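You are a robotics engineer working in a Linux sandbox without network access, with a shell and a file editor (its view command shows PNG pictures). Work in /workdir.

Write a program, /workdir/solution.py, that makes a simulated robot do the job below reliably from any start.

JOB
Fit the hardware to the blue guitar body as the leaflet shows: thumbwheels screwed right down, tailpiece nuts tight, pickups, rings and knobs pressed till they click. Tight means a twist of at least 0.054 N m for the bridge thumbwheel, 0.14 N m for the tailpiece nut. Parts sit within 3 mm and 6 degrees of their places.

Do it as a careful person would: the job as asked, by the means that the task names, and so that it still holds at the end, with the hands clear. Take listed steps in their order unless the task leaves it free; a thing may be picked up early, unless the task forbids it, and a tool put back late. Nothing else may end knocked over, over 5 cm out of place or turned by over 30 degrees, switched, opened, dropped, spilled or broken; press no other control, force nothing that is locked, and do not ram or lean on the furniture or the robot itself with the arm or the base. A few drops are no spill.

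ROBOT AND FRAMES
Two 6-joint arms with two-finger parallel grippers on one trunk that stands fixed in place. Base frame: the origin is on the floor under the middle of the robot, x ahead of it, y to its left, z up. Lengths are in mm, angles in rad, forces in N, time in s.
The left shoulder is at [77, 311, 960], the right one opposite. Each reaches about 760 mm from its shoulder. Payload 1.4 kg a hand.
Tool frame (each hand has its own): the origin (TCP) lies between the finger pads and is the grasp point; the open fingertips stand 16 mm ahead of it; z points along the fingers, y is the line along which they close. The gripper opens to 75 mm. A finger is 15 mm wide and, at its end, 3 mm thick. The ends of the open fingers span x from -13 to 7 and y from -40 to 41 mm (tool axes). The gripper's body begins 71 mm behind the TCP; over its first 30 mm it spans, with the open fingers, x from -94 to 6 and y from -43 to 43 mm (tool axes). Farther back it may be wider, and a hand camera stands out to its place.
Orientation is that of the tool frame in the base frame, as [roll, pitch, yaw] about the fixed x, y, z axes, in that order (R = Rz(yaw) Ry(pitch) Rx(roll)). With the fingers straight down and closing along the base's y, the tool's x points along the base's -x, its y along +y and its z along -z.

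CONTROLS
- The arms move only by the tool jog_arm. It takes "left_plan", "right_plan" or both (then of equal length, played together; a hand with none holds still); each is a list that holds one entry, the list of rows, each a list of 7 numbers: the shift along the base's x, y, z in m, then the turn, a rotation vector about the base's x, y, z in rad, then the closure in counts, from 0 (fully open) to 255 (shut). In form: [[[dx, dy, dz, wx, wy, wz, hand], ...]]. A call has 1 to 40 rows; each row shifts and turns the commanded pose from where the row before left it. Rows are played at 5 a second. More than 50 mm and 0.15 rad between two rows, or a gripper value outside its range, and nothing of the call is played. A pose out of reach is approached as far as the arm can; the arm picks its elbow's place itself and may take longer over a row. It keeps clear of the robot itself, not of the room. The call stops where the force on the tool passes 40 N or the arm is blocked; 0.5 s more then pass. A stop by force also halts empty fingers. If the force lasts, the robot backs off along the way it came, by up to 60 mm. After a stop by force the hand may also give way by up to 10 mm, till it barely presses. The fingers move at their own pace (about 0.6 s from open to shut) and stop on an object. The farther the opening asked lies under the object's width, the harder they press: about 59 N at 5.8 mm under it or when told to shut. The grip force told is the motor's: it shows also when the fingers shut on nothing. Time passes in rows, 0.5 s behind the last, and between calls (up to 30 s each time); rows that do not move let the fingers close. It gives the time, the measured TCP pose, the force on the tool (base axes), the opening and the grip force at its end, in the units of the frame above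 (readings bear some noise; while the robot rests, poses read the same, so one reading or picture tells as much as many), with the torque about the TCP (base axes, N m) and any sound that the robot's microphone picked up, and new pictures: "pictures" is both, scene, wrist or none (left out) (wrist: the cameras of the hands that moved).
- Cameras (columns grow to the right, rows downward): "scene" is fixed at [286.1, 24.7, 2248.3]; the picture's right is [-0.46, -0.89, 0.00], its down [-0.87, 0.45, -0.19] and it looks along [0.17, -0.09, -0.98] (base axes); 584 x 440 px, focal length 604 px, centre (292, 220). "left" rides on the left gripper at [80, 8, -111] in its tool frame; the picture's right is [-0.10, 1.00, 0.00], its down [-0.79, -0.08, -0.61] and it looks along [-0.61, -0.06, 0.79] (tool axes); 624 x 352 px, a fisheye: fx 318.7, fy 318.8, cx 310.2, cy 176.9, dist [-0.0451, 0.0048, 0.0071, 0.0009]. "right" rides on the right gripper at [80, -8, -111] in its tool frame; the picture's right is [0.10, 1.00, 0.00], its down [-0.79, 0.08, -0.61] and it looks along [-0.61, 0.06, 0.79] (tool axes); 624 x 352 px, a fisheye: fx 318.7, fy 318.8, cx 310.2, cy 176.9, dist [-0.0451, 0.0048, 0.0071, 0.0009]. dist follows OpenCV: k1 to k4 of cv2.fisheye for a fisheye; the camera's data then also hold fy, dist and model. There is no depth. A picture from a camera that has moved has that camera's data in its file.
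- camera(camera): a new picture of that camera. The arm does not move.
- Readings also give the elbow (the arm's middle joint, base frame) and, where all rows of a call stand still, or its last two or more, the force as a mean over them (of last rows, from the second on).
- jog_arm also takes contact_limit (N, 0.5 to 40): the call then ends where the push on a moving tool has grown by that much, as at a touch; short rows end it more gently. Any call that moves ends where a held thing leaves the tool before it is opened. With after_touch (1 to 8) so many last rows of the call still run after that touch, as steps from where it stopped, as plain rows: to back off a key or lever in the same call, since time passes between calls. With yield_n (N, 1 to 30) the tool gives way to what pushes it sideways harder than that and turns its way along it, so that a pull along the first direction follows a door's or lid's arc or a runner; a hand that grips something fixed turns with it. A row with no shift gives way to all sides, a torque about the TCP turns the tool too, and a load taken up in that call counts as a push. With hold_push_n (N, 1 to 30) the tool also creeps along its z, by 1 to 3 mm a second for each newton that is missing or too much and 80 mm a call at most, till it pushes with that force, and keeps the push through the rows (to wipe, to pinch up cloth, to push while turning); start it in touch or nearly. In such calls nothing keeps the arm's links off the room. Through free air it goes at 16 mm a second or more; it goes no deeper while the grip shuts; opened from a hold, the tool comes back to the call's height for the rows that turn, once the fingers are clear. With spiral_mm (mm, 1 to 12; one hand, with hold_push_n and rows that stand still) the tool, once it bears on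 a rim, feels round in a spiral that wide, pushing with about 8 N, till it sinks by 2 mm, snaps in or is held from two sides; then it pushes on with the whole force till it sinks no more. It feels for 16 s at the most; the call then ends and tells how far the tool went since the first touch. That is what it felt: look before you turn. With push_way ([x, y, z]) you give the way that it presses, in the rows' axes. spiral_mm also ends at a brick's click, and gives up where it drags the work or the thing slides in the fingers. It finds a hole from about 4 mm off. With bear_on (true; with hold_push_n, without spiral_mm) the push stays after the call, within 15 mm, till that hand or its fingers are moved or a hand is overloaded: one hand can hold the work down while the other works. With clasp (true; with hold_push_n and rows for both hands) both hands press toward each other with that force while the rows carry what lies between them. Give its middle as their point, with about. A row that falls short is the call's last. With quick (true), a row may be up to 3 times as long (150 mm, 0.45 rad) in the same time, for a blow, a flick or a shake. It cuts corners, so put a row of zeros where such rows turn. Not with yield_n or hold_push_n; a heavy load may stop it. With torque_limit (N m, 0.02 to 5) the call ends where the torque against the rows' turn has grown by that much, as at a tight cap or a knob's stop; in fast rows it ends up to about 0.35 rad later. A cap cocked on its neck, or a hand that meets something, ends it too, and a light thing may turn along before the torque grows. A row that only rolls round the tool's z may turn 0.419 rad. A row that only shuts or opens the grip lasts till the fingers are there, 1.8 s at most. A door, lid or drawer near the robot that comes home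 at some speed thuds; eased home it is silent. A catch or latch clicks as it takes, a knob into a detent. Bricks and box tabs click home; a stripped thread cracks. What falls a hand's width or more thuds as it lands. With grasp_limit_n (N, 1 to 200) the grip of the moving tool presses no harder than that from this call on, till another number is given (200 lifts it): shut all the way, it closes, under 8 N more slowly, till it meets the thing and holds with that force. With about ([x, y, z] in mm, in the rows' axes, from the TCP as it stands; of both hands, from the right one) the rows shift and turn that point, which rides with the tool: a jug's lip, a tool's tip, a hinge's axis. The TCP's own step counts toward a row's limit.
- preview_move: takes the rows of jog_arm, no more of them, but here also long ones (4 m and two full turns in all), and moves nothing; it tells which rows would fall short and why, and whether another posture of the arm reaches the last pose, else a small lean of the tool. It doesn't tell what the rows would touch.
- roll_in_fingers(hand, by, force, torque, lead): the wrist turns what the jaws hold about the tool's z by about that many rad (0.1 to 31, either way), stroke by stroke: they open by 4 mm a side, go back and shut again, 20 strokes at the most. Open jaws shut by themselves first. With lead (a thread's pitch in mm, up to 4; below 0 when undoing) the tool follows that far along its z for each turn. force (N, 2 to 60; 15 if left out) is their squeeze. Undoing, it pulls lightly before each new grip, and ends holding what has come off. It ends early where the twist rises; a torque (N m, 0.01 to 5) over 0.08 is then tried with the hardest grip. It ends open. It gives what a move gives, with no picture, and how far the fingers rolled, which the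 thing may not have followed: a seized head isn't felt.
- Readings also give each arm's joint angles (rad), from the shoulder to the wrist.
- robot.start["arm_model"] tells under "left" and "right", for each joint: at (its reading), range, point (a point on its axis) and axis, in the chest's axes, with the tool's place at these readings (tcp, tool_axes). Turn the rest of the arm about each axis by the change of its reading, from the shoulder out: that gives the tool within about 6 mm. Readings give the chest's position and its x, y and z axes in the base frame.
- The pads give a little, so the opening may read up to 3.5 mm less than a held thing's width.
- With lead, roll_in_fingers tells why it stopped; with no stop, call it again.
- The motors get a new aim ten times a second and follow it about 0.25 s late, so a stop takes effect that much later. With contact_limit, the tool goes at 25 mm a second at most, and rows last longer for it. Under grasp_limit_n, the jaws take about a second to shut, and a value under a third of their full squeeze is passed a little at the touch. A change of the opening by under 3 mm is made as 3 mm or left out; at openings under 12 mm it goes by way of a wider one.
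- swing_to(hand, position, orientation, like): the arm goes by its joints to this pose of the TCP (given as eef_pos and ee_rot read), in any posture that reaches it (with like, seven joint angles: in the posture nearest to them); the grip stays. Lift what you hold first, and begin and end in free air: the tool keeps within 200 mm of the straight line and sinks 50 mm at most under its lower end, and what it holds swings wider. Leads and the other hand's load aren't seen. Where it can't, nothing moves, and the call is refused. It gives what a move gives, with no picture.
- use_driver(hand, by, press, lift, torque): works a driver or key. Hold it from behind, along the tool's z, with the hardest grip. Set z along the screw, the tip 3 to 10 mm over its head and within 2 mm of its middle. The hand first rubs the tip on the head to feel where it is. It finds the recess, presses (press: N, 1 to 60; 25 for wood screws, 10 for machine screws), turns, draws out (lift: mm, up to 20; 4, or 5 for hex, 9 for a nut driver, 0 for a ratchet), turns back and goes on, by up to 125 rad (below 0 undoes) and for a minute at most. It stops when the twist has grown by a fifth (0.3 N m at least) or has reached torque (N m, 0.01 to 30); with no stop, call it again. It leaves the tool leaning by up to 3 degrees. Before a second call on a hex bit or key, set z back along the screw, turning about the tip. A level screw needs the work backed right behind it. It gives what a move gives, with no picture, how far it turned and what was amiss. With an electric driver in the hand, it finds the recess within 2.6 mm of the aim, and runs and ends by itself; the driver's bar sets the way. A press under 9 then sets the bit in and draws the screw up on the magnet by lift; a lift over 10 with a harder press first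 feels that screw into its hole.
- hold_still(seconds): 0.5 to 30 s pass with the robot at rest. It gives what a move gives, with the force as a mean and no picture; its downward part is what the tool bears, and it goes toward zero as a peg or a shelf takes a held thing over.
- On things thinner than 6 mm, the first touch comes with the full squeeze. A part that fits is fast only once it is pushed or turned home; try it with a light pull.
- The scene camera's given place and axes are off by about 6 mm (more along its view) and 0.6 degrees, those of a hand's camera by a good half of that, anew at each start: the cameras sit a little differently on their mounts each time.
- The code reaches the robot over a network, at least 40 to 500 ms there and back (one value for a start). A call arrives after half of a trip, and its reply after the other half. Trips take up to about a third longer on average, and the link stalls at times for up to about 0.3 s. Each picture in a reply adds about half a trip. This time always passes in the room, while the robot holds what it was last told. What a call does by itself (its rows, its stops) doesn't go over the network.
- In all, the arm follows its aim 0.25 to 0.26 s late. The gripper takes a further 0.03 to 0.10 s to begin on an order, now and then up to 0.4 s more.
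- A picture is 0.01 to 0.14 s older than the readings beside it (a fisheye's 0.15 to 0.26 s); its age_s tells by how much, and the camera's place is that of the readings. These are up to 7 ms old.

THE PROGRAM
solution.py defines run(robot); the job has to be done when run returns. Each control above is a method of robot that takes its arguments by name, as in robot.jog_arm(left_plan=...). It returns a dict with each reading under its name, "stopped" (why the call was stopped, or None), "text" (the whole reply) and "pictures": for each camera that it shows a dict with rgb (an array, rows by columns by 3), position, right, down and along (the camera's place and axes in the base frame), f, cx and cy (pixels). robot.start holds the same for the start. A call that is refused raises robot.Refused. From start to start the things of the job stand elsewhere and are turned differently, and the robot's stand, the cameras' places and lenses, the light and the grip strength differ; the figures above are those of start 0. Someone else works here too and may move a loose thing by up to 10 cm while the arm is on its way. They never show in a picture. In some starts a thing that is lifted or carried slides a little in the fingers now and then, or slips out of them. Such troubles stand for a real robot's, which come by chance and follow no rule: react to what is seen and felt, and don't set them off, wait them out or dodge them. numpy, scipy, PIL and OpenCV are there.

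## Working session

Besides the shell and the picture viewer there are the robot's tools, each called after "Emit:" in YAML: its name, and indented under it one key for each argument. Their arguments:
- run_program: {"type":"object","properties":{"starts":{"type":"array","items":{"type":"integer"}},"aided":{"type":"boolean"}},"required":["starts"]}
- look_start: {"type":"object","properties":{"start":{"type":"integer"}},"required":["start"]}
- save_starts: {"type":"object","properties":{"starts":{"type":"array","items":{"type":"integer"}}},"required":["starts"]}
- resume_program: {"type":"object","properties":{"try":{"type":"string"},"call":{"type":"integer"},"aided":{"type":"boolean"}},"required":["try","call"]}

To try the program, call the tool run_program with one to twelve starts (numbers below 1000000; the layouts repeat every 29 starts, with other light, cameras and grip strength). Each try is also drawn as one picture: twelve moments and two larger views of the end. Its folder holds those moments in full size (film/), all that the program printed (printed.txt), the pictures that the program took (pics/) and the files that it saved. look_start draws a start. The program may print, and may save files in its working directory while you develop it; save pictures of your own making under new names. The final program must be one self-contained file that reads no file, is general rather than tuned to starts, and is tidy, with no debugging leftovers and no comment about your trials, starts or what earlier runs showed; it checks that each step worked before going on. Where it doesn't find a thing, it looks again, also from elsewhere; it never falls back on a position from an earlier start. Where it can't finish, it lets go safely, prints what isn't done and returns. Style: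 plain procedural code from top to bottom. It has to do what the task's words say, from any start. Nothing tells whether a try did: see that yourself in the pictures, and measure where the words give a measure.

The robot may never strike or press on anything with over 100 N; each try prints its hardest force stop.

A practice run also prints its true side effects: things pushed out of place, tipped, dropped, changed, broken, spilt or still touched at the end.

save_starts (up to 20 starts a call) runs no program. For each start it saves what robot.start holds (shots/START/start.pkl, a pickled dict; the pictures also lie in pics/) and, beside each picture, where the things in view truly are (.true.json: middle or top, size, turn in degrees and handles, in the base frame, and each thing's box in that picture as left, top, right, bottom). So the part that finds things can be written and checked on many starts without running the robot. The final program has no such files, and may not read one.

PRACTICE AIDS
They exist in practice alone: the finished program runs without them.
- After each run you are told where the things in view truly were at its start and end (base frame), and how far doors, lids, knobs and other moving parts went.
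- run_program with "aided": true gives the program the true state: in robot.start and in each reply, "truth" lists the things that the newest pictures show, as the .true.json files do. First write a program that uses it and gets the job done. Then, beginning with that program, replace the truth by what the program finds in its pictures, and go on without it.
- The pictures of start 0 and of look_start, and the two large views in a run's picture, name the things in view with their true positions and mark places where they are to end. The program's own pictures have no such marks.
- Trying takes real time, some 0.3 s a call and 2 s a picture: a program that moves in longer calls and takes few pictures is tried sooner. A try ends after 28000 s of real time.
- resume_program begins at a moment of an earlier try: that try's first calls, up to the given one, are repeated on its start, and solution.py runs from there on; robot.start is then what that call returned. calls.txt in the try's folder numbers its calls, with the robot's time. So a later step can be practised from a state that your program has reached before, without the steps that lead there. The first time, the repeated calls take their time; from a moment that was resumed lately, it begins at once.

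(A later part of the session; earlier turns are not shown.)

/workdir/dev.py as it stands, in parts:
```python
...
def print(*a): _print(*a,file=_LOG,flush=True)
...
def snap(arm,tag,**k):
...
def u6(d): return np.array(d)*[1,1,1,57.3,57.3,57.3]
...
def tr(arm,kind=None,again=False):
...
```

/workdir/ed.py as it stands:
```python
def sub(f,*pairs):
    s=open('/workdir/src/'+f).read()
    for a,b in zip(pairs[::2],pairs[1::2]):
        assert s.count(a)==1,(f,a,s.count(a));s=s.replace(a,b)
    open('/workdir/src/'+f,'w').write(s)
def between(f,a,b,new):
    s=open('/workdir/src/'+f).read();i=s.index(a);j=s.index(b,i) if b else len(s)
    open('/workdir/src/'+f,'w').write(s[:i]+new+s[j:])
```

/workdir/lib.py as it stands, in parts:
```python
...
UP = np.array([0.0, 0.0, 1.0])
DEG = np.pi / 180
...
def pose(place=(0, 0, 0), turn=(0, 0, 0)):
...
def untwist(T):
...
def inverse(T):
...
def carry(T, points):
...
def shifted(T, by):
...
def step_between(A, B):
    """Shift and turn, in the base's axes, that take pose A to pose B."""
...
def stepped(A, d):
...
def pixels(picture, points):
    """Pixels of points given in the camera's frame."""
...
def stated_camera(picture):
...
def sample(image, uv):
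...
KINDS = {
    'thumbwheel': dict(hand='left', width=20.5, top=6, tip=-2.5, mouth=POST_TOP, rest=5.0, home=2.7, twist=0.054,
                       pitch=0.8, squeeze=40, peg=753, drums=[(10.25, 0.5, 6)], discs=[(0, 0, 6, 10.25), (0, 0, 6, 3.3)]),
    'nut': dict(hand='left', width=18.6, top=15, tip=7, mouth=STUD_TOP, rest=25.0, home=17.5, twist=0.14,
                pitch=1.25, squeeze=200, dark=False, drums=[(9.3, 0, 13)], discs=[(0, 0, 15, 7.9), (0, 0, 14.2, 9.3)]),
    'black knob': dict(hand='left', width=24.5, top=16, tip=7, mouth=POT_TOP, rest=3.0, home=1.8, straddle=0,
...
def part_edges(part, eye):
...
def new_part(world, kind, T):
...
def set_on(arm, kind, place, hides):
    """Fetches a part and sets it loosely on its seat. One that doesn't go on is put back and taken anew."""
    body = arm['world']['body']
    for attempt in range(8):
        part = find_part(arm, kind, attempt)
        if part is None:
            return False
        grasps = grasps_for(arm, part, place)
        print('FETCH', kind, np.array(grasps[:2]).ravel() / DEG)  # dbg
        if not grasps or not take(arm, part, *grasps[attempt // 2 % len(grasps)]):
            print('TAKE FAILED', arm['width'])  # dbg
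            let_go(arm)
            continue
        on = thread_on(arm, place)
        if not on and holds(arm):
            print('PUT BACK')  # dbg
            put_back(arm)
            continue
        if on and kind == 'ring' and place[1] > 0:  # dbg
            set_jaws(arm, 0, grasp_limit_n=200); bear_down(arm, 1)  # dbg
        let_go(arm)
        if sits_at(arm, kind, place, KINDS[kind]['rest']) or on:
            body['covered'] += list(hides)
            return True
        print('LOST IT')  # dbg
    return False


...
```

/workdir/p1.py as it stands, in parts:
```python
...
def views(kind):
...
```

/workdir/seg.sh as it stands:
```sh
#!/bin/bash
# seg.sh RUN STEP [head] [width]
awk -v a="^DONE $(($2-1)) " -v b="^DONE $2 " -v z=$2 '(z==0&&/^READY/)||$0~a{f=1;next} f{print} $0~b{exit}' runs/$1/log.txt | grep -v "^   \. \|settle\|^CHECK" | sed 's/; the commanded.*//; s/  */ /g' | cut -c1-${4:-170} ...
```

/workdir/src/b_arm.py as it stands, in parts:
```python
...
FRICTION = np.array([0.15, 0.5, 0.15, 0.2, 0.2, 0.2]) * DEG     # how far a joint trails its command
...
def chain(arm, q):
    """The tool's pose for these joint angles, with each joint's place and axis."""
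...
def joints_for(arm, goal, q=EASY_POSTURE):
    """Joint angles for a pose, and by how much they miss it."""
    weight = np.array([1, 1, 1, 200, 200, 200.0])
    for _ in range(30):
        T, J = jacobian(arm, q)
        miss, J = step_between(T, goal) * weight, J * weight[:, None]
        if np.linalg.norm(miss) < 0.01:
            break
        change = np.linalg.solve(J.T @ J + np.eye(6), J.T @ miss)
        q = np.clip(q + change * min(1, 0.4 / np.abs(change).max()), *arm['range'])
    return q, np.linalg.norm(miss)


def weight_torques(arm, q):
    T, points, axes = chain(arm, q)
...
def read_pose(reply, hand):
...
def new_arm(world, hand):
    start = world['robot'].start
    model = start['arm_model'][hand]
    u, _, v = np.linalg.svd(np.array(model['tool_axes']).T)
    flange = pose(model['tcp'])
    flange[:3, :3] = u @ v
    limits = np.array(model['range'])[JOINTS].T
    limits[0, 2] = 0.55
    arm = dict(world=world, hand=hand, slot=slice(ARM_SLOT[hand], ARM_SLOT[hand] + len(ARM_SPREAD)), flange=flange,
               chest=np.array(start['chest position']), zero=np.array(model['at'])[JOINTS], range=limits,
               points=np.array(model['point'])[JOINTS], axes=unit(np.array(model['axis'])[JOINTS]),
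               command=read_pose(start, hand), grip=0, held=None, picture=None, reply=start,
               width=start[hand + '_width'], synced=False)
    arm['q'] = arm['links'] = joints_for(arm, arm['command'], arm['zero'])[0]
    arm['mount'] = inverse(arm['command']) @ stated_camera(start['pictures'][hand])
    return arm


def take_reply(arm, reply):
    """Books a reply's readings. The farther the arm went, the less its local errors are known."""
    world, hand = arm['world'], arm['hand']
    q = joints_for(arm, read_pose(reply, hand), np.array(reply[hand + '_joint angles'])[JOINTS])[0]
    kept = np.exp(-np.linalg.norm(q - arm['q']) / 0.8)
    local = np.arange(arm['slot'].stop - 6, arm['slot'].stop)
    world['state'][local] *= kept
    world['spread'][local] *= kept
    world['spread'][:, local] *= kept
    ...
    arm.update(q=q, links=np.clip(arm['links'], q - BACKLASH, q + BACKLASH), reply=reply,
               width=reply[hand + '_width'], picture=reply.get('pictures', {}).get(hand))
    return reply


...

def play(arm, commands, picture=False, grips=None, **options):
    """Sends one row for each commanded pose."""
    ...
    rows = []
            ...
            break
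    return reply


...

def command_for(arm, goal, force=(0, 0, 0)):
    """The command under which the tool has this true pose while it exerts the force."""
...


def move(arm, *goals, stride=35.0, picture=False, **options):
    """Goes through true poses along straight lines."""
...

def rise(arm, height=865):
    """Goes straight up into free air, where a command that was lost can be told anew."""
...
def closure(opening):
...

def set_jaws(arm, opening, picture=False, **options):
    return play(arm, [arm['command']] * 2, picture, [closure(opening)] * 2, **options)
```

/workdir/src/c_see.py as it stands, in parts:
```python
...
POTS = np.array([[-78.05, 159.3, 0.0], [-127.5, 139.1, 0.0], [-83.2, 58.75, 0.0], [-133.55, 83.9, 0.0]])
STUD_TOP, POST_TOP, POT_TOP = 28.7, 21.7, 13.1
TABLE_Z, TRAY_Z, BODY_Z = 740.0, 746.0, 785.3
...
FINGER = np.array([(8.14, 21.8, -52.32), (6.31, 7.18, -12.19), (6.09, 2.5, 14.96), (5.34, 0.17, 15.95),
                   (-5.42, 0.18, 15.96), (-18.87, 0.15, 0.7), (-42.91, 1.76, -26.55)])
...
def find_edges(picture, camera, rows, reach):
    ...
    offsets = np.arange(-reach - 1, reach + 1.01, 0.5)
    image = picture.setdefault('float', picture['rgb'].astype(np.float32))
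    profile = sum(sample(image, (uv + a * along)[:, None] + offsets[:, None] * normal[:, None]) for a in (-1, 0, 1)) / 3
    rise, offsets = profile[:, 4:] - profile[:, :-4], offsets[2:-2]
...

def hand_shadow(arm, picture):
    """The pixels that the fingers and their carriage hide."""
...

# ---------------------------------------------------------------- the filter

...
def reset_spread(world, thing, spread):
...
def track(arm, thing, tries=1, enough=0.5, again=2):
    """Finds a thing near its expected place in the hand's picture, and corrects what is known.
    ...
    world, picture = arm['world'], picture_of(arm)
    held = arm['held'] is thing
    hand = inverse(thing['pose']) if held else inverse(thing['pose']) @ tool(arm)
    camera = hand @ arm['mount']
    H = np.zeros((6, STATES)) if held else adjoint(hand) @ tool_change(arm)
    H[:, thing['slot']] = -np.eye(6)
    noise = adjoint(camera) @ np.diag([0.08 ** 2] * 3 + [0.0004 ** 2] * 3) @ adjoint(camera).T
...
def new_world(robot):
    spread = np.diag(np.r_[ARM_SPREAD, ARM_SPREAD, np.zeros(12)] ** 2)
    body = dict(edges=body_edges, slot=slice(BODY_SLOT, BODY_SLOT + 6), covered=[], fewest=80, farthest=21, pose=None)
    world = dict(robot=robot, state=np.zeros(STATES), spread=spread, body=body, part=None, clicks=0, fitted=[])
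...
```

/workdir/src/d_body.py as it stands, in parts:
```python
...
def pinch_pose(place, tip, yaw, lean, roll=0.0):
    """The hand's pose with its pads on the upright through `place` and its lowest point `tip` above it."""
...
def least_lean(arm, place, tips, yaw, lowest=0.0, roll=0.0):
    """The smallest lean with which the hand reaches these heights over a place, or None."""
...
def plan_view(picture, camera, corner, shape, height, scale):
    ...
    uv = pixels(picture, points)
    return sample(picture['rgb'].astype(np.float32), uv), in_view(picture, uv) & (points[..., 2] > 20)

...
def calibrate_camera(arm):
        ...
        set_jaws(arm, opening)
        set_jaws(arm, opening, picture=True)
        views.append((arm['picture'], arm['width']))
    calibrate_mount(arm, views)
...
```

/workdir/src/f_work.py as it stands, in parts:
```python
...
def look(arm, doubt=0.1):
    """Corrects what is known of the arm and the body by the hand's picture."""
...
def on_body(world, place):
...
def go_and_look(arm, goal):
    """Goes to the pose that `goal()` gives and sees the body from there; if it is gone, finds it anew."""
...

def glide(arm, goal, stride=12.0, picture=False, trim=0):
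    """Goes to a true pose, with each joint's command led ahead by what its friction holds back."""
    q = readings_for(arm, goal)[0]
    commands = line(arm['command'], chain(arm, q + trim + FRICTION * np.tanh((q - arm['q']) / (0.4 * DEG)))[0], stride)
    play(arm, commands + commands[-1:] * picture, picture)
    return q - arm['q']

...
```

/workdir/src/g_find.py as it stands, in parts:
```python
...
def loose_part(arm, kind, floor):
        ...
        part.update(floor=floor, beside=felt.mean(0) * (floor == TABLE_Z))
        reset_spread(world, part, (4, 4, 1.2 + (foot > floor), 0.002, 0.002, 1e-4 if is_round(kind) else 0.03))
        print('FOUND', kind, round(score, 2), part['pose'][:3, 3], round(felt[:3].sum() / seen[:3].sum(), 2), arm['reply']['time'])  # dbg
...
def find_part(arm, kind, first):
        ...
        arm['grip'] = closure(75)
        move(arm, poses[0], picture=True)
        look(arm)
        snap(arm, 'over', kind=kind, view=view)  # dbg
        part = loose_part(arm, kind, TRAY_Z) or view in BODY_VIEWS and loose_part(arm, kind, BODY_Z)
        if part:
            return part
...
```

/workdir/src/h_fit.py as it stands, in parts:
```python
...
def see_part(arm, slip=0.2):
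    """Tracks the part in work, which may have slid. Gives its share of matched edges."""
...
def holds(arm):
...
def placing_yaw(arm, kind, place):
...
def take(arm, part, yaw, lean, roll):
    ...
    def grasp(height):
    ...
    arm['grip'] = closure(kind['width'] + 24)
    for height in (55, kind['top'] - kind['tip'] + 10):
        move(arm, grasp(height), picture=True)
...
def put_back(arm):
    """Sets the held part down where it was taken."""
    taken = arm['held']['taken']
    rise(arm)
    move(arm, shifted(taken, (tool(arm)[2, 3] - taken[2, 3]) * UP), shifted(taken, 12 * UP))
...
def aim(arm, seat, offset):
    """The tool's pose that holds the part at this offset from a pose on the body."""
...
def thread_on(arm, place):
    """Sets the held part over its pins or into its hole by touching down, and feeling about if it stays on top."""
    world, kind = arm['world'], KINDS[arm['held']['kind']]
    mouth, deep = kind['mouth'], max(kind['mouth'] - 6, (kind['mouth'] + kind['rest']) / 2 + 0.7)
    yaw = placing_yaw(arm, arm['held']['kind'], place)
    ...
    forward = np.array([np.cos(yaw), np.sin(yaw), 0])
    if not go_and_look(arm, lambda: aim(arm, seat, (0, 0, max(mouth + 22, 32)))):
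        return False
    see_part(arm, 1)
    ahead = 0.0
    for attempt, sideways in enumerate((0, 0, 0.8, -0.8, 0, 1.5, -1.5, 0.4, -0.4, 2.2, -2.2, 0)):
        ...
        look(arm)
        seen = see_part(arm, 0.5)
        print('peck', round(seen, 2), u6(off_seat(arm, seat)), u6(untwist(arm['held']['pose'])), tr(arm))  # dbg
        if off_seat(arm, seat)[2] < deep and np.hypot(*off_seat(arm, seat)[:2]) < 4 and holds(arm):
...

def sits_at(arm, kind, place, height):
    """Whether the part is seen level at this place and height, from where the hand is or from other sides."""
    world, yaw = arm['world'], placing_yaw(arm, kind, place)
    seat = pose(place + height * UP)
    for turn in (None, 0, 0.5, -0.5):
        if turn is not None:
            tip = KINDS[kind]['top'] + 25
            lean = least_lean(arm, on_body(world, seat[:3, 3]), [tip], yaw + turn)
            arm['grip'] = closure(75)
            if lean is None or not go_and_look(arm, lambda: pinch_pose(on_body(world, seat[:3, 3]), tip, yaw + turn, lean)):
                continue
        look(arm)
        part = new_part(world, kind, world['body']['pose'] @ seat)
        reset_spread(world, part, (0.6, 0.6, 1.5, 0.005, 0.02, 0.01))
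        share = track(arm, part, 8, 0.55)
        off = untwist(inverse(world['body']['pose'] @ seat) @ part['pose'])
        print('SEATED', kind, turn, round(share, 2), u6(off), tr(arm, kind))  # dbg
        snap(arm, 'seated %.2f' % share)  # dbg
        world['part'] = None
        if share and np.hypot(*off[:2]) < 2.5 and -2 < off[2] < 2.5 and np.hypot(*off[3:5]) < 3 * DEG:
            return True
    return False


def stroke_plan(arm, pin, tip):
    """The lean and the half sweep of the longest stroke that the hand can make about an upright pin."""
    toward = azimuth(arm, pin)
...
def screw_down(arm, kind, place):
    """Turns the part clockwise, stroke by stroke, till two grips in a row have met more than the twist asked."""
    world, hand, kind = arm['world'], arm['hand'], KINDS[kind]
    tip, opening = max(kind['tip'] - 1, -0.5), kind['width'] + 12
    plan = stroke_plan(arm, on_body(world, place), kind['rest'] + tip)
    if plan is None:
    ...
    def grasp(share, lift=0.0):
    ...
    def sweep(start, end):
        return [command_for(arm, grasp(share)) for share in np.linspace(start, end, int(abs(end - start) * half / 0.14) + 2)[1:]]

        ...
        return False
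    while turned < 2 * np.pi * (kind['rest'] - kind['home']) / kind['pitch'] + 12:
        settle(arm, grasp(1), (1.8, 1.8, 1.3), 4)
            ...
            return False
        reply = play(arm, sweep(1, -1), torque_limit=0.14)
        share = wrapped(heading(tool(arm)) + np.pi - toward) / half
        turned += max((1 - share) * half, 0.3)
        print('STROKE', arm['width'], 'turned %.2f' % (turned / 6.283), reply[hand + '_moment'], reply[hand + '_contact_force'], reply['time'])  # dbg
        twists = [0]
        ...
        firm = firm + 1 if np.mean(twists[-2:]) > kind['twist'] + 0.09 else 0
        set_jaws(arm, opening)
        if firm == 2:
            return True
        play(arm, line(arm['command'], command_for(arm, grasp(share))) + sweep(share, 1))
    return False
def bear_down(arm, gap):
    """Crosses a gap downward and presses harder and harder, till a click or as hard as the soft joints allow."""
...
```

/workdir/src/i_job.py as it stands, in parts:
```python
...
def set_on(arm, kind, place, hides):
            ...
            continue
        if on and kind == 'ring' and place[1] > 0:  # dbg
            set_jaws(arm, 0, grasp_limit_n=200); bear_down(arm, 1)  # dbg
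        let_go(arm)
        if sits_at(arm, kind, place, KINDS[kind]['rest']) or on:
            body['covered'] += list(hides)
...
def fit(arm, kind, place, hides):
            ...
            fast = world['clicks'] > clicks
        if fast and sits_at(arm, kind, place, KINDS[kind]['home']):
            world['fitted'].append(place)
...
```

```bash
cd /workdir; for r in runs/022_* runs/023_*; do echo "$r: $(grep -h "LOST IT\|NOT SEEN False\|TAKE FAILED\|BLOCKED\|NO GRIP\|left the tool\|leaves\|thud\|^DONE" $r/log.txt | sed 's/^DONE \([0-9]*\).*/|\1/; s/.*thud.*/THUD/; s/TAKE FAILED/TF/; s/   >>.*/LEFT/' | tr '\n' ' ' | cut -c1-260)"; done; cat runs/02[23]_*/log.txt | grep ">>" | sed 's/.*\[.\(.*\)/\1/; s/[0-9.]\+/N/g' | cut -c1-110 | sort | uniq -c | sort -rn | head -20
```

```text
runs/022_start12: | 
runs/022_start15: | | | | | | 
runs/022_start16: | | | | | | 
runs/022_start23: | | | 
runs/022_start24: | | | | | TF | 
runs/022_start27: | TF TF TF TF | TF TF TF TF | 
runs/022_start3: | | | | | TF | 
runs/022_start7: | 
runs/023_start1: |0 |1 |2 |3 |4 |5 |6 |7 |8 |9 |10 |11 |12 |13 
runs/023_start10: |0 |1 |2 |3 |4 |5 |6 |7 |8 |9 |10 |11 |12 |13 
runs/023_start13: |0 |1 |2 |3 |4 |5 |6 |7 |8 |9 |10 |11 |12 |13 
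runs/023_start15: |0 |1 |2 |3 |4 |5 |6 |7 |8 |9 |10 |11 |12 |13 
runs/023_start2: |0 |1 |2 |3 TF 43.0 |4 TF 42.5 |5 |6 |7 |8 |9 |10 |11 |12 |13 
runs/023_start22: |0 |1 |2 THUD TF 4.4 LEFT |3 |4 |5 |6 |7 |8 |9 TF 36.7 TF 36.7 |10 |11 |12 |13 
runs/023_start26: TF 43.0 |0 |1 |2 |3 |4 |5 TF 61.9 TF 61.9 TF 61.9 TF 61.9 TF 61.9 TF 61.9 TF 61.9 TF 61.9 |6 TF 61.9 TF 61.9 TF 61.9 TF 61.9 TF 61.9 TF 61.9 TF 61.9 TF 61.9 |7 |8 |9 |10 |11 |12 BLOCKED TF 36.8 |13 
runs/023_start27: |0 |1 |2 |3 |4 |5 |6 |7 |8 |9 |10 |11 |12 |13 
runs/023_start28: |0 TF 44.1 |1 TF 44.7 TF 44.7 |2 |3 |4 |5 |6 |7 |8 |9 |10 |11 |12 |13 
runs/023_start5: |0 |1 |2 |3 |4 |5 |6 |7 |8 |9 |10 |11 |12 |13 
runs/023_start6: |0 |1 |2 |3 |4 |5 |6 |7 |8 |9 |10 |11 |12 |13 
runs/023_start8: |0 |1 |2 |3 |4 |5 |6 |7 |8 |9 |10 |11 |12 |13 
   2520 stopped in row N (left hand): the torque grew by the amount asked; the commanded pose is now the measured one'
    555 left hand out of reach, approached as far as the arm can: row N (row N: the arm would meet the robot's body; s
    105 heard: snap']
     33 stopped in row N (left hand): the force on the tool passed its limit at N N (the readings are from after the s
     30 stopped in row N (left hand): the arm was blocked (hand on something outside); the commanded pose is now the m
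      6 stopped in row N (right hand): the arm was blocked (hand on something outside); the commanded pose is now the 
      2 left hand out of reach, approached as far as the arm can: row N (row N: joint N at its end (N is at the should
      1 stopped in row N (right hand): the held thing left the tool; the commanded pose is now the measured one']
      1 stopped in row N (right hand): the force on the tool passed its limit at N N (the readings are from after the 
      1 right hand out of reach, approached as far as the arm can: row N (row N: the arm can't take that pose from thi
      1 heard: thud']
```

```bash
cd /workdir; ./seg.sh 023_start22 2 400 160 | tail -5; ./seg.sh 023_start22 3 22 190; echo; ./seg.sh 023_start22 10 12 190; echo; ./seg.sh 023_start2 4 8 190; grep -h "right hand): the arm was blocked\|joint . at its end\|can't take that" runs/02[23]_*/log.txt /dev/null | cut -c1-260; grep -l "right hand): the arm was blocked" runs/02[23]_*/log.txt; grep -c "would meet" runs/023*/log.txt | grep -v ":0"
```

```text
 >> 530.8 stopped in row 2 (left hand): the torque grew by the amount asked
STROKE 19.4 turned 3.06 [0.03, 0.06, -0.09] [2.8, -2.3, 0.7] 530.8
TIGHT [0.12 0.22 0.33] [0.01, -0.04, 0.33] [([372.0, 91.0, 791.0], -147.0, 0, [788.0, 794.0])]
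SEATED thumbwheel None 0.74 [ 0.27 0.43 -0.28 -0.02 0.08 -0.03] [([372.0, 91.0, 791.0], -147.0, 0, [788.0, 794.0])]
DONE 2 thumbwheel True 540.8
FOUND bridge 1.14 [ 395.78 -339.42 746. ] 0.8 549.0
FETCH bridge [ 1.09 20. -0. ]
 Z [ 396.34 -339.25 745.24] 746.0 [([393.0, -333.0, 753.0], -89.0, 0, [746.0, 760.0])]
 Z [ 395.84 -339.22 745.77] 746.0 [([393.0, -333.0, 753.0], -89.0, 0, [746.0, 760.0])]
grip 12.8 [ 1.7 0.76 18.36]
 >> 564.4 None ['heard: thud']
TAKE FAILED 4.4
 >> 565.1 stopped in row 1 (right hand): the held thing left the tool
FOUND bridge 1.11 [ 388.79 -339.13 746. ] 0.61 576.3
FETCH bridge [ 0.6 20. -0. ]
 Z [ 389.72 -338.83 744.91] 746.0 [([386.0, -333.0, 753.0], -89.0, 0, [746.0, 760.0])]
 Z [ 389.28 -339.03 745.47] 746.0 [([386.0, -333.0, 753.0], -89.0, 0, [746.0, 760.0])]
grip 12.6 [ 2.6 0.69 19.58]
before [-0.66 0.32 24.95 -0.06 0.13 0.02]
touch [-2.1 -0.36 13.11 -0.13 0.32 0.12]
peck 0.65 [-1.88 -0.75 13.68 -0.05 0.39 0.02] [ 3.88 0.07 17.67 -0.19 -159.85 -0. ] [([404.0, 108.0, 804.0], -61.0, 1, [797.0, 811.0])]
ON 0
down [-1.83 -0.87 10.15 -0.13 0.5 -0.04]
SEATED bridge None 0.79 [ 0.18 -0.52 0.82 0.02 0.01 -0.37] [([404.0, 108.0, 801.0], -61.0, 0, [794.0, 808.0])]
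SEATED bridge None 0.79 [ 0.15 -0.53 0.8 0.02 -0. -0.36] [([404.0, 108.0, 801.0], -61.0, 0, [794.0, 808.0])]
DONE 3 bridge True 612.0

FOUND black knob 1.04 [362.78 449.03 746. ] 1.0 1376.1
FETCH black knob [30. 0. -0. 0. 0. 0.]
 Z [362.51 449.43 746.09] 746.0 [([358.0, 452.0, 754.0], -86.0, 0, [746.0, 762.0])]
 Z [362.29 449.59 745.73] 746.0 [([358.0, 452.0, 754.0], -86.0, 0, [746.0, 762.0])]
TAKE FAILED 36.7
FOUND black knob 1.07 [362.76 449.53 746. ] 1.0 1401.5
FETCH black knob [30. 0. -0. 0. 0. 0.]
 Z [362.5 450.09 746.17] 746.0 [([358.0, 452.0, 754.0], -86.0, 0, [746.0, 762.0])]
 Z [362.79 450.18 746.02] 746.0 [([358.0, 452.0, 754.0], -86.0, 0, [746.0, 762.0])]
TAKE FAILED 36.7
FOUND black knob 0.96 [362.84 449.45 746. ] 1.0 1417.7
FETCH black knob [30. 0. -0. 0. 0. 0.]

FOUND nut 0.94 [510.61 440.16 746. ] 1.0 674.7
FETCH nut [30. 6. -0. 0. 6. 0.]
TAKE FAILED 43.0
FOUND nut 0.95 [510.29 441.94 746. ] 1.0 682.9
FETCH nut [30. 6. -0. 0. 6. 0.]
 Z [510.28 441.18 745.96] 746.0 [([506.0, 448.0, 753.0], 138.0, 0, [746.0, 761.0])]
 Z [510.03 440.9 745.79] 746.0 [([506.0, 448.0, 753.0], 138.0, 0, [746.0, 761.0])]
grip 17.5 [-0.08 0.85 21.07]
   >> 298.9 stopped in row 6 (right hand): the arm was blocked (hand on something outside); the commanded pose is now the measured one ['stopped in row 6 (right hand): the arm was blocked (hand on something outside); the commanded pose is now the measured one'
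   >> 348.8 stopped in row 6 (right hand): the arm was blocked (hand on something outside); the commanded pose is now the measured one ['stopped in row 6 (right hand): the arm was blocked (hand on something outside); the commanded pose is now the measured one'
   >> 361.6 None ["right hand out of reach, approached as far as the arm can: row 1 (row 1: the arm can't take that pose from this posture; short by 20.0 mm and 0.017 rad)"]
   >> 272.6 stopped in row 7 (right hand): the arm was blocked (hand on something outside); the commanded pose is now the measured one ['stopped in row 7 (right hand): the arm was blocked (hand on something outside); the commanded pose is now the measured one'
   >> 320.2 stopped in row 7 (right hand): the arm was blocked (hand on something outside); the commanded pose is now the measured one ['stopped in row 7 (right hand): the arm was blocked (hand on something outside); the commanded pose is now the measured one'
   >> 487.1 stopped in row 7 (right hand): the arm was blocked (hand on something outside); the commanded pose is now the measured one ['stopped in row 7 (right hand): the arm was blocked (hand on something outside); the commanded pose is now the measured one'
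   >> 544.9 stopped in row 7 (right hand): the arm was blocked (hand on something outside); the commanded pose is now the measured one ['stopped in row 7 (right hand): the arm was blocked (hand on something outside); the commanded pose is now the measured one'
   >> 980.9 None ['left hand out of reach, approached as far as the arm can: row 1 (row 1: joint 4 at its end (1 is at the shoulder); short by 7.0 mm and 0.052 rad)']
   >> 1001.4 None ['left hand out of reach, approached as far as the arm can: row 3 (row 3: joint 4 at its end (1 is at the shoulder); short by 6.0 mm and 0.035 rad)']
runs/022_start15/log.txt
runs/022_start24/log.txt
runs/022_start3/log.txt
runs/023_start28/log.txt:555
```

```bash
cd /workdir; for r in 15 24 3; do grep -B7 -A2 -m1 "right hand): the arm was blocked" runs/022_start$r/log.txt | grep -v settle| cut -c1-170; echo; done; ./seg.sh 023_start10 8 30 170;  ./seg.sh 023_start10 9 30 170; cat runs/023_*/log.txt | grep "^ON" | sort | uniq -c
```

```text
   . 181 288.7 r [461.2   31.31 810.86] lead [ 0.07  1.06 -0.3  -0.18  0.23  0.12] F [1.8, 2.1, 2.2] [-0.02, 0.07, 0.01] w 0.0 38.6
   . 182 291.6 r [460.58  30.03 808.54] lead [-0.03  5.4   1.34  1.26  0.21  0.05] F [0.1, -0.5, 14.3] [0.02, 0.02, -0.02] w 0.0 38.4
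PUSH 29 18 14.3 [-1.24 -1.31 -1.3  -0.1   0.08  0.04] [([430.0, 14.0, 791.0], -60.0, 2, [785.0, 797.0])]
   . 183 294.0 r [459.71  30.61 807.36] lead [-0.18  6.83  3.69  0.74  0.27  0.01] F [-1.2, -0.3, 19.7] [0.01, -0.04, 0.04] w 0.0 38.9
PUSH 29 18 19.7 [-2.11 -0.73 -2.47 -0.47  0.46  0.14] [([430.0, 14.0, 791.0], -60.0, 2, [785.0, 797.0])]
   . 184 296.3 r [458.51  29.   805.45] lead [-0.11  9.11  4.21  1.52  0.21  0.03] F [-3.8, -3.0, 25.0] [0.07, -0.11, -0.03] w 0.0 38.6
PUSH 29 18 25.0 [-3.31 -2.33 -4.38 -0.83  0.66  0.1 ] [([430.0, 14.0, 791.0], -60.0, 2, [785.0, 796.0])]
   >> 298.9 stopped in row 6 (right hand): the arm was blocked (hand on something outside); the commanded pose is now the measured one ['stopped in row 6 (right hand): th
   . 185 298.9 r [460.85  30.96 809.49] lead [-0.15 11.46  5.81  2.18  0.32 -0.05] F [3.2, 3.5, 5.0] [0.03, -0.04, 0.0] w 0.0 38.4
PUSH 29 18 5.0 [-0.97 -0.38 -0.35 -0.38  0.1   0.11] [([431.0, 14.0, 791.0], -61.0, 3, [785.0, 797.0])]

   . 176 262.1 r [514.1   86.11 810.62] lead [-0.12  0.68  0.29 -0.05 -0.13 -0.21] F [0.0, 0.9, 1.0] [-0.04, 0.03, -0.02] w 0.0 11.5
   . 177 265.5 r [513.47  85.41 807.54] lead [-0.23  4.77  2.24  4.42 -0.73 -0.05] F [-3.1, -2.0, 11.6] [0.06, -0.01, 0.02] w 0.0 10.8
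PUSH 25 34 11.6 [-0.19  1.44 -1.62  0.1  -0.16  0.09] [([486.0, 64.0, 791.0], -59.0, 3, [785.0, 797.0])]
   . 178 267.8 r [512.74  85.33 805.68] lead [-0.21  6.61  3.65  6.19 -0.83  0.01] F [-1.4, -0.8, 16.1] [0.02, 0.0, 0.04] w 0.0 11.1
PUSH 25 34 16.1 [-0.91  1.35 -3.48 -0.03  0.15  0.21] [([486.0, 64.0, 791.0], -59.0, 3, [785.0, 797.0])]
   . 179 270.0 r [511.43  84.32 803.99] lead [-0.24  8.35  5.4   7.41 -1.09  0.09] F [-3.8, -3.0, 21.3] [0.08, -0.03, 0.04] w 0.0 11.2
PUSH 25 34 21.3 [-2.22  0.35 -5.17 -0.48  0.68  0.28] [([486.0, 64.0, 791.0], -59.0, 3, [785.0, 797.0])]
   >> 272.6 stopped in row 7 (right hand): the arm was blocked (hand on something outside); the commanded pose is now the measured one ['stopped in row 7 (right hand): th
   . 180 272.6 r [514.71  86.57 809.48] lead [-0.25 11.36  5.57 11.21 -1.72  0.06] F [-1.9, -1.8, 0.6] [0.02, -0.02, -0.01] w 0.0 11.1
PUSH 25 34 0.6 [ 1.05  2.59  0.32  0.35 -0.52  0.19] [([486.0, 64.0, 791.0], -60.0, 3, [785.0, 797.0])]

   . 264 474.1 r [506.19  79.03 809.62] lead [-0.25  0.65 -1.07  0.51 -0.37 -0.21] F [-1.5, -1.2, -0.2] [0.0, -0.01, -0.02] w 0.0 0.1
   . 265 477.8 r [504.33  78.09 804.84] lead [-0.24  4.35  1.69  4.22 -0.34 -0.24] F [-2.4, -1.4, 9.7] [-0.03, -0.03, -0.05] w 0.0 0.0
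PUSH 25 30 9.7 [-3.82 -1.18 -4.76 -0.57  0.76  0.15] [([484.0, 64.0, 791.0], -59.0, 3, [785.0, 797.0])]
   . 266 480.7 r [503.15  77.19 802.32] lead [-0.31  6.54  2.41  6.61 -0.42 -0.25] F [-1.2, -1.3, 14.1] [-0.02, 0.05, 0.02] w 0.0 0.1
PUSH 25 30 14.1 [-5.   -2.07 -7.28 -0.72  1.    0.17] [([484.0, 64.0, 791.0], -59.0, 2, [785.0, 797.0])]
   . 267 483.7 r [501.47  76.37 800.14] lead [-0.37  8.86  2.87  9.04 -0.36 -0.26] F [-4.9, -3.3, 19.3] [-0.01, 0.01, 0.05] w 0.0 0.0
PUSH 25 30 19.3 [-6.69 -2.9  -9.46 -0.78  1.29  0.28] [([484.0, 64.0, 791.0], -59.0, 2, [785.0, 797.0])]
   >> 487.1 stopped in row 7 (right hand): the arm was blocked (hand on something outside); the commanded pose is now the measured one ['stopped in row 7 (right hand): th
   . 268 487.1 r [504.67  78.76 807.12] lead [-0.32 11.47  4.47 11.48 -0.75 -0.32] F [-3.3, -5.0, 1.8] [-0.03, -0.04, -0.01] w 0.0 0.1
PUSH 25 30 1.8 [-3.49 -0.51 -2.48 -0.13  0.36  0.22] [([484.0, 64.0, 791.0], -59.0, 3, [785.0, 797.0])]

FOUND ring 1.33 [ 542.42 -359.93 746. ] 0.5 1651.8
FETCH ring [ 1.2 10. -0. ]
 Z [ 542.45 -358.86 745.64] 746.0 [([554.0, -352.0, 750.0], -89.0, 0, [746.0, 754.0])]
 Z [ 542.7 -358.83 745.55] 746.0 [([554.0, -352.0, 750.0], -89.0, 0, [746.0, 754.0])]
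grip 45.0 [-0.11 0.82 17.13]
before [ 0.23 -1.12 16.97 0.14 -0.03 -0.12]
touch [-0.88 -1.3 11.51 0.04 -0.01 -0.09]
peck 0.79 [-0.39 -0.39 2.36 0.29 -0.12 -0. ] [ 0.12 -0.11 16.7 0. -170.06 0.13] [([492.0, -35.0, 790.0], -61.0, 0, [786.0, 795.0])]
ON 0
down [-0.39 -0.39 2.36 0.29 -0.12 -0. ]
PUSH 29 12.8 [479.18 -42.2 799.53] [([492.0, -35.0, 790.0], -61.0, 0, [786.0, 794.0])]
 >> 1701.4 None ['heard: snap']
PUSH 29 17.9 [478.81 -42.45 796.65] [([492.0, -34.0, 789.0], -61.0, 0, [785.0, 793.0])]
SEATED ring None 0.83 [ 0.24 0.07 -0.25 -0.02 -0.08 0.03] [([492.0, -34.0, 789.0], -61.0, 0, [785.0, 793.0])]
SEATED ring None 0.83 [ 0.3 0. 0.81 -0.02 -0.11 0.03] [([492.0, -34.0, 789.0], -61.0, 0, [785.0, 793.0])]
DONE 8 ring True 1707.8
FOUND ring 1.19 [ 544.97 -439.77 746. ] 0.37 1713.2
FETCH ring [ 1.43 10. -0. ]
 Z [ 543.87 -440.17 746.26] 746.0 [([556.0, -432.0, 750.0], -89.0, 0, [746.0, 754.0])]
 Z [ 544.17 -439.94 746.06] 746.0 [([556.0, -432.0, 750.0], -89.0, 0, [746.0, 754.0])]
grip 45.0 [-0.16 -0.27 16.53]
before [-1.33 0.49 15.05 -0.12 0.29 0.16]
touch [-0.97 0.43 1.95 -0.06 0.38 0.18]
peck 0.76 [-0.46 0.21 2.57 -0.02 0.19 0.19] [ 0.43 -0.08 16.53 -0.03 -169.94 0.13] [([537.0, -118.0, 791.0], -61.0, 0, [787.0, 795.0])]
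ON 0
down [-0.46 0.21 2.57 -0.02 0.19 0.19]
SEATED ring None 0.85 [-0.06 0.3 0.64 0. -0.05 0.22] [([537.0, -118.0, 790.0], -61.0, 0, [786.0, 794.0])]
PUSH 29 12.5 [ 527.25 -123.26 807.34] [([537.0, -118.0, 790.0], -62.0, 0, [786.0, 794.0])]
PUSH 29 16.4 [ 526.95 -123.5 805.48] [([537.0, -118.0, 790.0], -61.0, 0, [786.0, 794.0])]
 >> 1761.8 None ['heard: snap']
PUSH 29 21.6 [ 526.2 -123.74 802.51] [([537.0, -118.0, 789.0], -62.0, 0, [785.0, 793.0])]
SEATED ring None 0.84 [ 0.3 0.12 0.55 -0.03 -0.22 -0.23] [([537.0, -118.0, 789.0], -62.0, 0, [785.0, 793.0])]
DONE 9 ring True 1766.5
    136 ON 0
     19 ON 1
      3 ON 2
      2 ON 3
      2 ON 4
      1 ON 9
```

```bash
cd /workdir; for st in 6 7 8 9 10 11 12 13; do echo -n "step $st: "; for r in 1 2 5 6 8 10 13 15 22 26 27 28; do ./seg.sh 023_start$r $st 3000 200 | awk '/heard: snap/{s=1} /^PUSH/{n++; if(s==1){o=o" "$3"/"$2; s=2}} END{printf "%s(n%d) ", (s==0?"-":(s==1?"early":o)), n}'; done; echo; done; python3 - <<'E'
import re,glob
for st in range(14):
    o=[]
    for r in (1,2,5,6,8,10,13,15,22,26,27,28):
        t=open(f'runs/023_start{r}/log.txt').read()
        a=t.find('DONE %d '%(st-1)) if st else 0;b=t.find('DONE %d '%st)
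        o.append(','.join(re.findall(r'^ON (\d+)',t[a:b],re.M)) or '-')
    print(st,' '.join(o))
E
```

```text
step 6:  18.2/28(n2)  22.6/28(n3)  21.0/26(n3)  16.7/27(n2)  16.8/30(n2)  17.6/29(n2)  17.8/29(n2)  18.7/30(n2)  18.3/28(n2) -(n0)  17.0/30(n2)  20.2/30(n2) 
step 7:  19.1/29(n2)  23.6/29(n3)  22.1/27(n3)  20.7/28(n3)  23.4/30(n3)  21.4/29(n3)  21.8/29(n3)  18.2/30(n2)  19.0/29(n2) -(n0)  20.0/30(n2)  23.8/30(n3) 
step 8:  24.4/29(n3)  17.3/29(n2)  19.4/26(n2)  23.1/28(n3)  25.3/30(n3)  17.9/29(n2)  24.1/30(n3)  20.2/30(n2)  19.1/29(n2)  23.4/28(n3)  23.0/30(n3)  21.6/30(n2) 
step 9:  21.3/29(n3)  22.3/29(n3)  22.8/27(n3)  21.1/28(n3)  21.8/30(n3)  21.6/29(n3)  22.1/29(n3)  20.7/30(n2)  22.0/29(n3) -(n0)  24.1/30(n3)  21.6/30(n3) 
step 10:  16.3/30(n2)  16.7/30(n2)  15.1/30(n2)  19.9/30(n2)  13.9/30(n1)  14.1/30(n1)  13.4/30(n1)  19.4/30(n2)  13.7/30(n1)  22.1/30(n2)  12.9/30(n1) early(n4) 
step 11:  11.7/30(n1)  18.9/30(n2)  20.9/30(n3)  15.8/30(n2)  12.9/30(n1)  20.4/30(n2)  19.2/30(n2)  18.9/30(n2)  13.6/30(n1)  16.8/30(n2)  19.9/30(n2) -(n0) 
step 12:  13.5/30(n1)  13.4/30(n1)  18.7/30(n2)  13.2/30(n1)  18.0/30(n2)  17.5/30(n2)  18.7/30(n2)  12.4/30(n1)  20.0/30(n2)  14.5/30(n2)  20.0/30(n2)  16.2/28(n2) 
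step 13: -(n0)  18.3/30(n2)  16.1/30(n1)  13.4/30(n1)  18.5/30(n2)  18.7/30(n2)  19.2/30(n2)  17.7/30(n2)  18.2/30(n2) -(n0)  18.7/30(n2)  20.7/29(n3) 
0 0 0 0 0 0 1 0 0 0 0 0 0
1 0 0 2 4 0 0 1 0 0 0 0 0
2 0 0 3 0 0 0 0 0 0 0 1 0
3 0 0 0 0 1 0 0 0 0 9 1 2
4 0 1 1 0 0 0 0 0 0 0 0 0
5 0 0 0 0 0 0 0 0 0 0 0 0
6 0 1 0 0 0 0 0 0 0 - 0 0
7 2 0 0 0 0 0 0 0 0 - 0 0
8 1 1 0 0 0 0 0 0 0 1 1 1
9 1 0 0 0 0 0 0 1 0 4 0 3
10 0 1 0 0 0 0 0 0 0 0 0 0
11 0 0 0 0 0 0 1 0 0 0 0 -
12 0 0 0 0 0 0 0 0 0 0 0 0
13 - 0 0 0 0 0 0 1 1 - 0 0
```

```bash
cd /workdir; cp -r src src_old3; for st in 1 2 4 5; do echo -n "step $st: "; for r in 1 2 5 6 8 10 13 15 22 26 27 28; do ./seg.sh 023_start$r $st 3000 200 | awk '/^STROKE/{t=$4} /^TIGHT/{printf "%s ", t; exit}'; done; echo; done; grep -h "^PLAN" runs/023*/log.txt | cut -c1-12 | sort | uniq -c
cat > e1.py <<'E'
from ed import *
import re
sub('b_arm.py','''        if np.linalg.norm(miss) < 0.01:
            break
        change = np.linalg.solve(J.T @ J + np.eye(6), J.T @ miss)
''','''        change = np.linalg.solve(J.T @ J + np.eye(6), J.T @ miss)
        J = J * np.where(change > 0, q < arm['range'][1], q > arm['range'][0])
        change = np.linalg.solve(J.T @ J + np.eye(6), J.T @ miss)
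        if np.abs(change).max() < 2e-5:
            break
''','''    """Joint angles for a pose, and by how much they miss it."""''','''    """Joint angles for a pose, and by how much they miss it. Joints that are at their ends stay there."""''',
"width=start[hand + '_width'], synced=False)","width=start[hand + '_width'], synced=False, hitches=0)",
"    arm['mount'] = inverse(arm['command'])","    arm['mount'] = arm['stated mount'] = inverse(arm['command'])",
"picture=reply.get('pictures', {}).get(hand))","picture=None)")
between('b_arm.py','def play(','def command_for','''def rows_needed(d, stride, turn):
    return int(max(np.linalg.norm(d[:3]) / stride, np.linalg.norm(d[3:]) / turn)) + 1


def play(arm, commands, **options):
    """Sends the commanded poses as rows, with the arm's present grip."""
    rows = []
    for command in commands:
        d = step_between(arm['command'], command)
        count = rows_needed(d, 49, 0.148)
        rows += [(np.r_[d[:3] / 1000, d[3:]] / count).tolist() + [int(arm['grip'])]] * count
        arm['command'] = command
    for first in range(0, len(rows), 40):
        plan = {arm['hand'] + '_plan': [rows[first:first + 40]]}
        reply = take_reply(arm, arm['world']['robot'].jog_arm(**plan, pictures='none', **options))
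        if reply['stopped'] or 'out of reach' in reply['text']:
            arm.update(command=read_pose(reply, arm['hand']), synced=False, hitches=arm['hitches'] + 1)
            break
    return reply


def line(start, end, stride):
    d = step_between(start, end)
    count = rows_needed(d, stride, 0.13)
    return [stepped(start, d * (k + 1) / count) for k in range(count)]


''')
between('b_arm.py','def move(','def rise','''def move(arm, *goals, stride=40.0):
    """Goes through true poses along straight lines, starting and ending gently so that the arm doesn't sway."""
    commands = [arm['command']]
    for goal in goals:
        start = commands[-1]
        d = step_between(start, command_for(arm, goal))
        count = int(1.6 * rows_needed(d, stride, 0.14) + 0.5)
        commands += [stepped(start, d * np.sin(np.pi / 2 * (k + 1) / count) ** 2) for k in range(count)]
    return play(arm, commands[1:])


''')
between('b_arm.py','def set_jaws(',None,'''def set_jaws(arm, opening, **options):
    arm['grip'] = closure(opening)
    return play(arm, [arm['command']] * 2, **options)
''')
between('c_see.py','def hand_shadow(','# ---------------------------------------------------------------- the filter','''def shadow(arm, picture, shapes):
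    """The pixels that convex shapes, given in the tool's frame, hide."""
    hidden = np.zeros(picture['rgb'].shape[:2], np.uint8)
    for shape in shapes:
        corners = np.int32(np.round(pixels(picture, carry(inverse(arm['mount']), shape))))
        cv2.fillConvexPoly(hidden, cv2.convexHull(corners), 1)
    return cv2.dilate(hidden, cv2.getStructuringElement(cv2.MORPH_ELLIPSE, (9, 9)))


def hand_shadow(arm, picture):
    carriage = [(x, y, z) for x, z in ((6, -60), (20, -100)) for y in np.linspace(-65, 65, 9)]
    finger = np.r_[FINGER, [(-60, 1, -55), (8, 0, -60), (8, 30, -62)]] + (0, arm['width'] / 2, 0)
    return shadow(arm, picture, [carriage, finger, finger * (1, -1, 1)])


def picture_of(arm):
    """The hand camera's picture. Pictures are older than their readings, so the arm must have come to rest."""
    robot, hand, patience = arm['world']['robot'], arm['hand'], 8

    def still(A, B):
        return np.linalg.norm(A[:3, 3] - B[:3, 3]) < 0.45 or patience == 0

    while arm['picture'] is None:
        patience, before = patience - 1, read_pose(arm['reply'], hand)
        now = read_pose(take_reply(arm, robot.hold_still(seconds=0.5)), hand)
        if still(before, now):
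            picture = robot.camera(camera=hand)['pictures'][hand]
            if still(now @ arm['stated mount'], stated_camera(picture)):
                arm['picture'] = dict(picture, hidden=hand_shadow(arm, picture), rgb=picture['rgb'].astype(np.float32))
    return arm['picture']


''')
sub('c_see.py',"    image = picture.setdefault('float', picture['rgb'].astype(np.float32))\n","    image = np.asarray(picture['rgb'], np.float32)\n",
'''    held = arm['held'] is thing
''','''    held = arm['held'] is thing
    if arm['held'] and not held:
        load = carry(arm['held']['pose'], part_edges(arm['held'], carry(inverse(arm['held']['pose']), arm['mount'][:3, 3]))[:, :3])
        picture = dict(picture, hidden=picture['hidden'] | shadow(arm, picture, [load]))
''',"fewest=80","fewest=55")
sub('d_body.py','''        set_jaws(arm, opening, picture=True)
        views.append((arm['picture'], arm['width']))''','''        views.append((picture_of(arm), arm['width']))''',"sample(picture['rgb'].astype(np.float32), uv)","sample(np.asarray(picture['rgb'], np.float32), uv)")
sub('f_work.py','def glide(arm, goal, stride=12.0, picture=False, trim=0):','def glide(arm, goal, trim=0):',
'''    commands = line(arm['command'], chain(arm, q + trim + FRICTION * np.tanh((q - arm['q']) / (0.4 * DEG)))[0], stride)
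    play(arm, commands + commands[-1:] * picture, picture)
''','''    play(arm, line(arm['command'], chain(arm, q + trim + FRICTION * np.tanh((q - arm['q']) / (0.4 * DEG)))[0], 12))
''')
for f in ('d_body.py','f_work.py','g_find.py','h_fit.py'):
    s=open('src/'+f).read();open('src/'+f,'w').write(s.replace(', picture=True',''))
sub('g_find.py',"1.2 + (foot > floor)","3.5 if foot > floor else 1.2")
sub('h_fit.py',"for height in (55, ","for height in (45, ",'''    look(arm)
    if not see_part(arm):
        return False
    set_jaws(arm, 0, grasp''','''    look(arm)
    see_part(arm)
    set_jaws(arm, 0, grasp''',
'''    """Sets the held part down where it was taken."""
    taken = arm['held']['taken']
''','''    """Sets the held part down where it was taken; one from a peg goes on a bare spot of the body instead."""
    part, taken = arm['held'], arm['held']['taken']
    if 'peg' in KINDS[part['kind']]:
        taken = shifted(taken, on_body(arm['world'], BARE_SPOT) - carry(taken, part['pose'][:3, 3]))
''',
"    world, kind = arm['world'], KINDS[arm['held']['kind']]\n    mouth, deep","    world, kind, hitches = arm['world'], KINDS[arm['held']['kind']], arm['hitches']\n    mouth, deep",
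'''    if not go_and_look(arm, lambda: aim(arm, seat, (0, 0, max(mouth + 22, 32)))):
        return False
    see_part(arm, 1)
''','''
    def all_well():
        tilt = np.arccos(-aim(arm, seat, 0 * UP)[2, 2]) - np.arccos(-arm['held']['taken'][2, 2])
        return holds(arm) and abs(tilt) < 15 * DEG and arm['hitches'] == hitches

    if not all_well() or not go_and_look(arm, lambda: aim(arm, seat, (0, 0, max(mouth + 22, 32)))):
        return False
    see_part(arm, 1)
''',
'''        glide(arm, aim(arm, seat, (0, sideways, mouth + 7)))
        if not (holds(arm) and look(arm) and see_part(arm)):
            print('NOT SEEN', holds(arm))  # dbg
            return False
''','''        if all_well():
            glide(arm, aim(arm, seat, (0, sideways, mouth + 7)))
            seen = look(arm), see_part(arm)  # dbg
            print('seen', np.array(seen))  # dbg
            if False: look(arm)  # pub
            if False: see_part(arm)  # pub
        if not all_well():
            print('NOT WELL', holds(arm), arm['hitches'] - hitches)  # dbg
            return False
''')
sub('c_see.py',"STUD_TOP, POST_TOP","BARE_SPOT = np.array([90.0, 150.0, 4.0])\nSTUD_TOP, POST_TOP")
between('h_fit.py','def sits_at(','def stroke_plan','''def sits_at(arm, kind, place, height):
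    """Whether the part is seen level at this place and height. None if no view, from any side, shows it."""
    world, yaw, verdict = arm['world'], placing_yaw(arm, kind, place), None
    seat = pose(place + height * UP)
    for turn in (None, 0, 0.5, -0.5):
        if turn is not None:
            tip = KINDS[kind]['top'] + 25
            lean = least_lean(arm, on_body(world, seat[:3, 3]), [tip], yaw + turn)
            arm['grip'] = closure(75)
            if lean is None or not go_and_look(arm, lambda: pinch_pose(on_body(world, seat[:3, 3]), tip, yaw + turn, lean)):
                continue
        look(arm)
        part = new_part(world, kind, world['body']['pose'] @ seat)
        reset_spread(world, part, (0.6, 0.6, 1.5, 0.005, 0.02, 0.01))
        share = track(arm, part, 8, 0.55)
        off = untwist(inverse(world['body']['pose'] @ seat) @ part['pose'])
        print('SEATED', kind, turn, round(share, 2), u6(off), tr(arm, kind))  # dbg
        snap(arm, 'seated %.2f' % share)  # dbg
        world['part'] = None
        if share and np.hypot(*off[:2]) < 2.5 and -2 < off[2] < 2.5 and np.hypot(*off[3:5]) < 3 * DEG:
            return True
        verdict = False if share else verdict
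    return verdict


''')
sub('h_fit.py','''till two grips in a row have met more than the twist asked."""''','''till two grips in a row have met more than the twist asked.

    The hand springs back at such a stop, so each is followed by a last push forward.
    """''',"half / 0.14) + 2","half / 0.135) + 2","torque_limit=0.14)","torque_limit=max(0.15, kind['twist'] + 0.01))","kind['pitch'] + 12:","kind['pitch'] + 16:",
"    world, hand, kind = arm['world'], arm['hand'], KINDS[kind]\n    tip, opening","    world, kind = arm['world'], KINDS[kind]\n    tip, opening")
between('h_fit.py',"        print('STROKE'","        set_jaws(arm, opening)\n        if firm",'''        print('STROKE', arm['width'], 'turned %.2f' % (turned / 6.283), reply['left_moment'], reply['left_contact_force'], reply['time'])  # dbg
        firm = firm + 1 if 'torque' in (reply['stopped'] or '') else 0
        if firm:
            play(arm, line(arm['command'], arm['command'] @ pose(turn=2.8 * kind['twist'] * UP), 10))
            print('TIGHT', arm['reply']['left_moment'], tr(arm, again=True))  # dbg
''')
sub('h_fit.py',"play(arm, line(arm['command'], command_for(arm, grasp(share))) + sweep(share, 1))","play(arm, [command_for(arm, grasp(share))] + sweep(share, 1))")
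sub('i_job.py','''        if on and kind == 'ring' and place[1] > 0:  # dbg
            set_jaws(arm, 0, grasp_limit_n=200); bear_down(arm, 1)  # dbg
''','',"if sits_at(arm, kind, place, KINDS[kind]['rest']) or on:","if on or sits_at(arm, kind, place, KINDS[kind]['rest']):",
"if fast and sits_at(arm, kind, place, KINDS[kind]['home']):","if fast and sits_at(arm, kind, place, KINDS[kind]['home']) is not False:")
s=open('src/h_fit.py').read()
s=s.replace("            seen = look(arm), see_part(arm)  # dbg\n            print('seen', np.array(seen))  # dbg\n            if False: look(arm)  # pub\n            if False: see_part(arm)  # pub\n","            look(arm)\n            see_part(arm)\n").replace("        seen = see_part(arm, 0.5)\n","        see_part(arm, 0.5)\n").replace("print('peck', round(seen, 2), ","print('peck', ")
open('src/h_fit.py','w').write(s)
E
python3 e1.py; grep -n "picture=" src/*.py; grep -n "line(" src/*.py | grep -v "def \|outline"
```

```text
step 1: 3.00 3.01 3.01 2.98 3.02 3.10 3.00 3.02 3.01 3.00 3.01 3.00 
step 2: 3.34 3.34 3.00 3.02 3.16 3.04 3.01 3.01 3.01 3.01 3.00 
step 4: 6.01 6.01 6.02 6.03 6.03 6.01 6.00 6.02 6.01 6.04 6.01 
step 5: 6.04 6.02 5.99 6.01 5.99 6.03 6.00 6.02 6.00 6.02 6.01 
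     51 PLAN 0.0 1.8
      1 PLAN 16.0 1.
      1 PLAN 18.0 1.
      1 PLAN 2.0 0.4
      1 PLAN 4.0 0.4
      1 PLAN 4.0 0.7
      1 PLAN 6.0 0.4
      1 PLAN 6.0 0.6
      1 PLAN 6.0 0.7
      3 PLAN 6.0 0.9
      1 PLAN 8.0 0.7
src/b_arm.py:111:               command=read_pose(start, hand), grip=0, held=None, picture=None, reply=start,
src/b_arm.py:131:               width=reply[hand + '_width'], picture=None)
src/c_see.py:55:    curve, at = CubicSpline(length, np.c_[OUTLINE, 0 * length]), np.arange(2, length[-1], 4.0)
src/f_work.py:49:    play(arm, line(arm['command'], chain(arm, q + trim + FRICTION * np.tanh((q - arm['q']) / (0.4 * DEG)))[0], 12))
src/h_fit.py:135:        play(arm, line(arm['command'], touch, 3) + line(touch, bear, 4))
src/h_fit.py:141:            play(arm, [command for start, end in zip(stops, stops[1:]) for command in line(start, end, 1.5)])
src/h_fit.py:149:                    play(arm, line(arm['command'], command_for(arm, aim(arm, seat, kind['rest'] * UP), -4 * UP), 4))
src/h_fit.py:152:        play(arm, line(arm['command'], command_for(arm, tool(arm)), 8))
src/h_fit.py:227:            play(arm, line(arm['command'], arm['command'] @ pose(turn=2.8 * kind['twist'] * UP), 10))
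src/h_fit.py:241:    play(arm, line(arm['command'], commands[0], 3))
src/h_fit.py:243:        reply = play(arm, line(arm['command'], command, 6) + [command])
src/h_fit.py:248:        play(arm, line(arm['command'], commands[0], 12))
```

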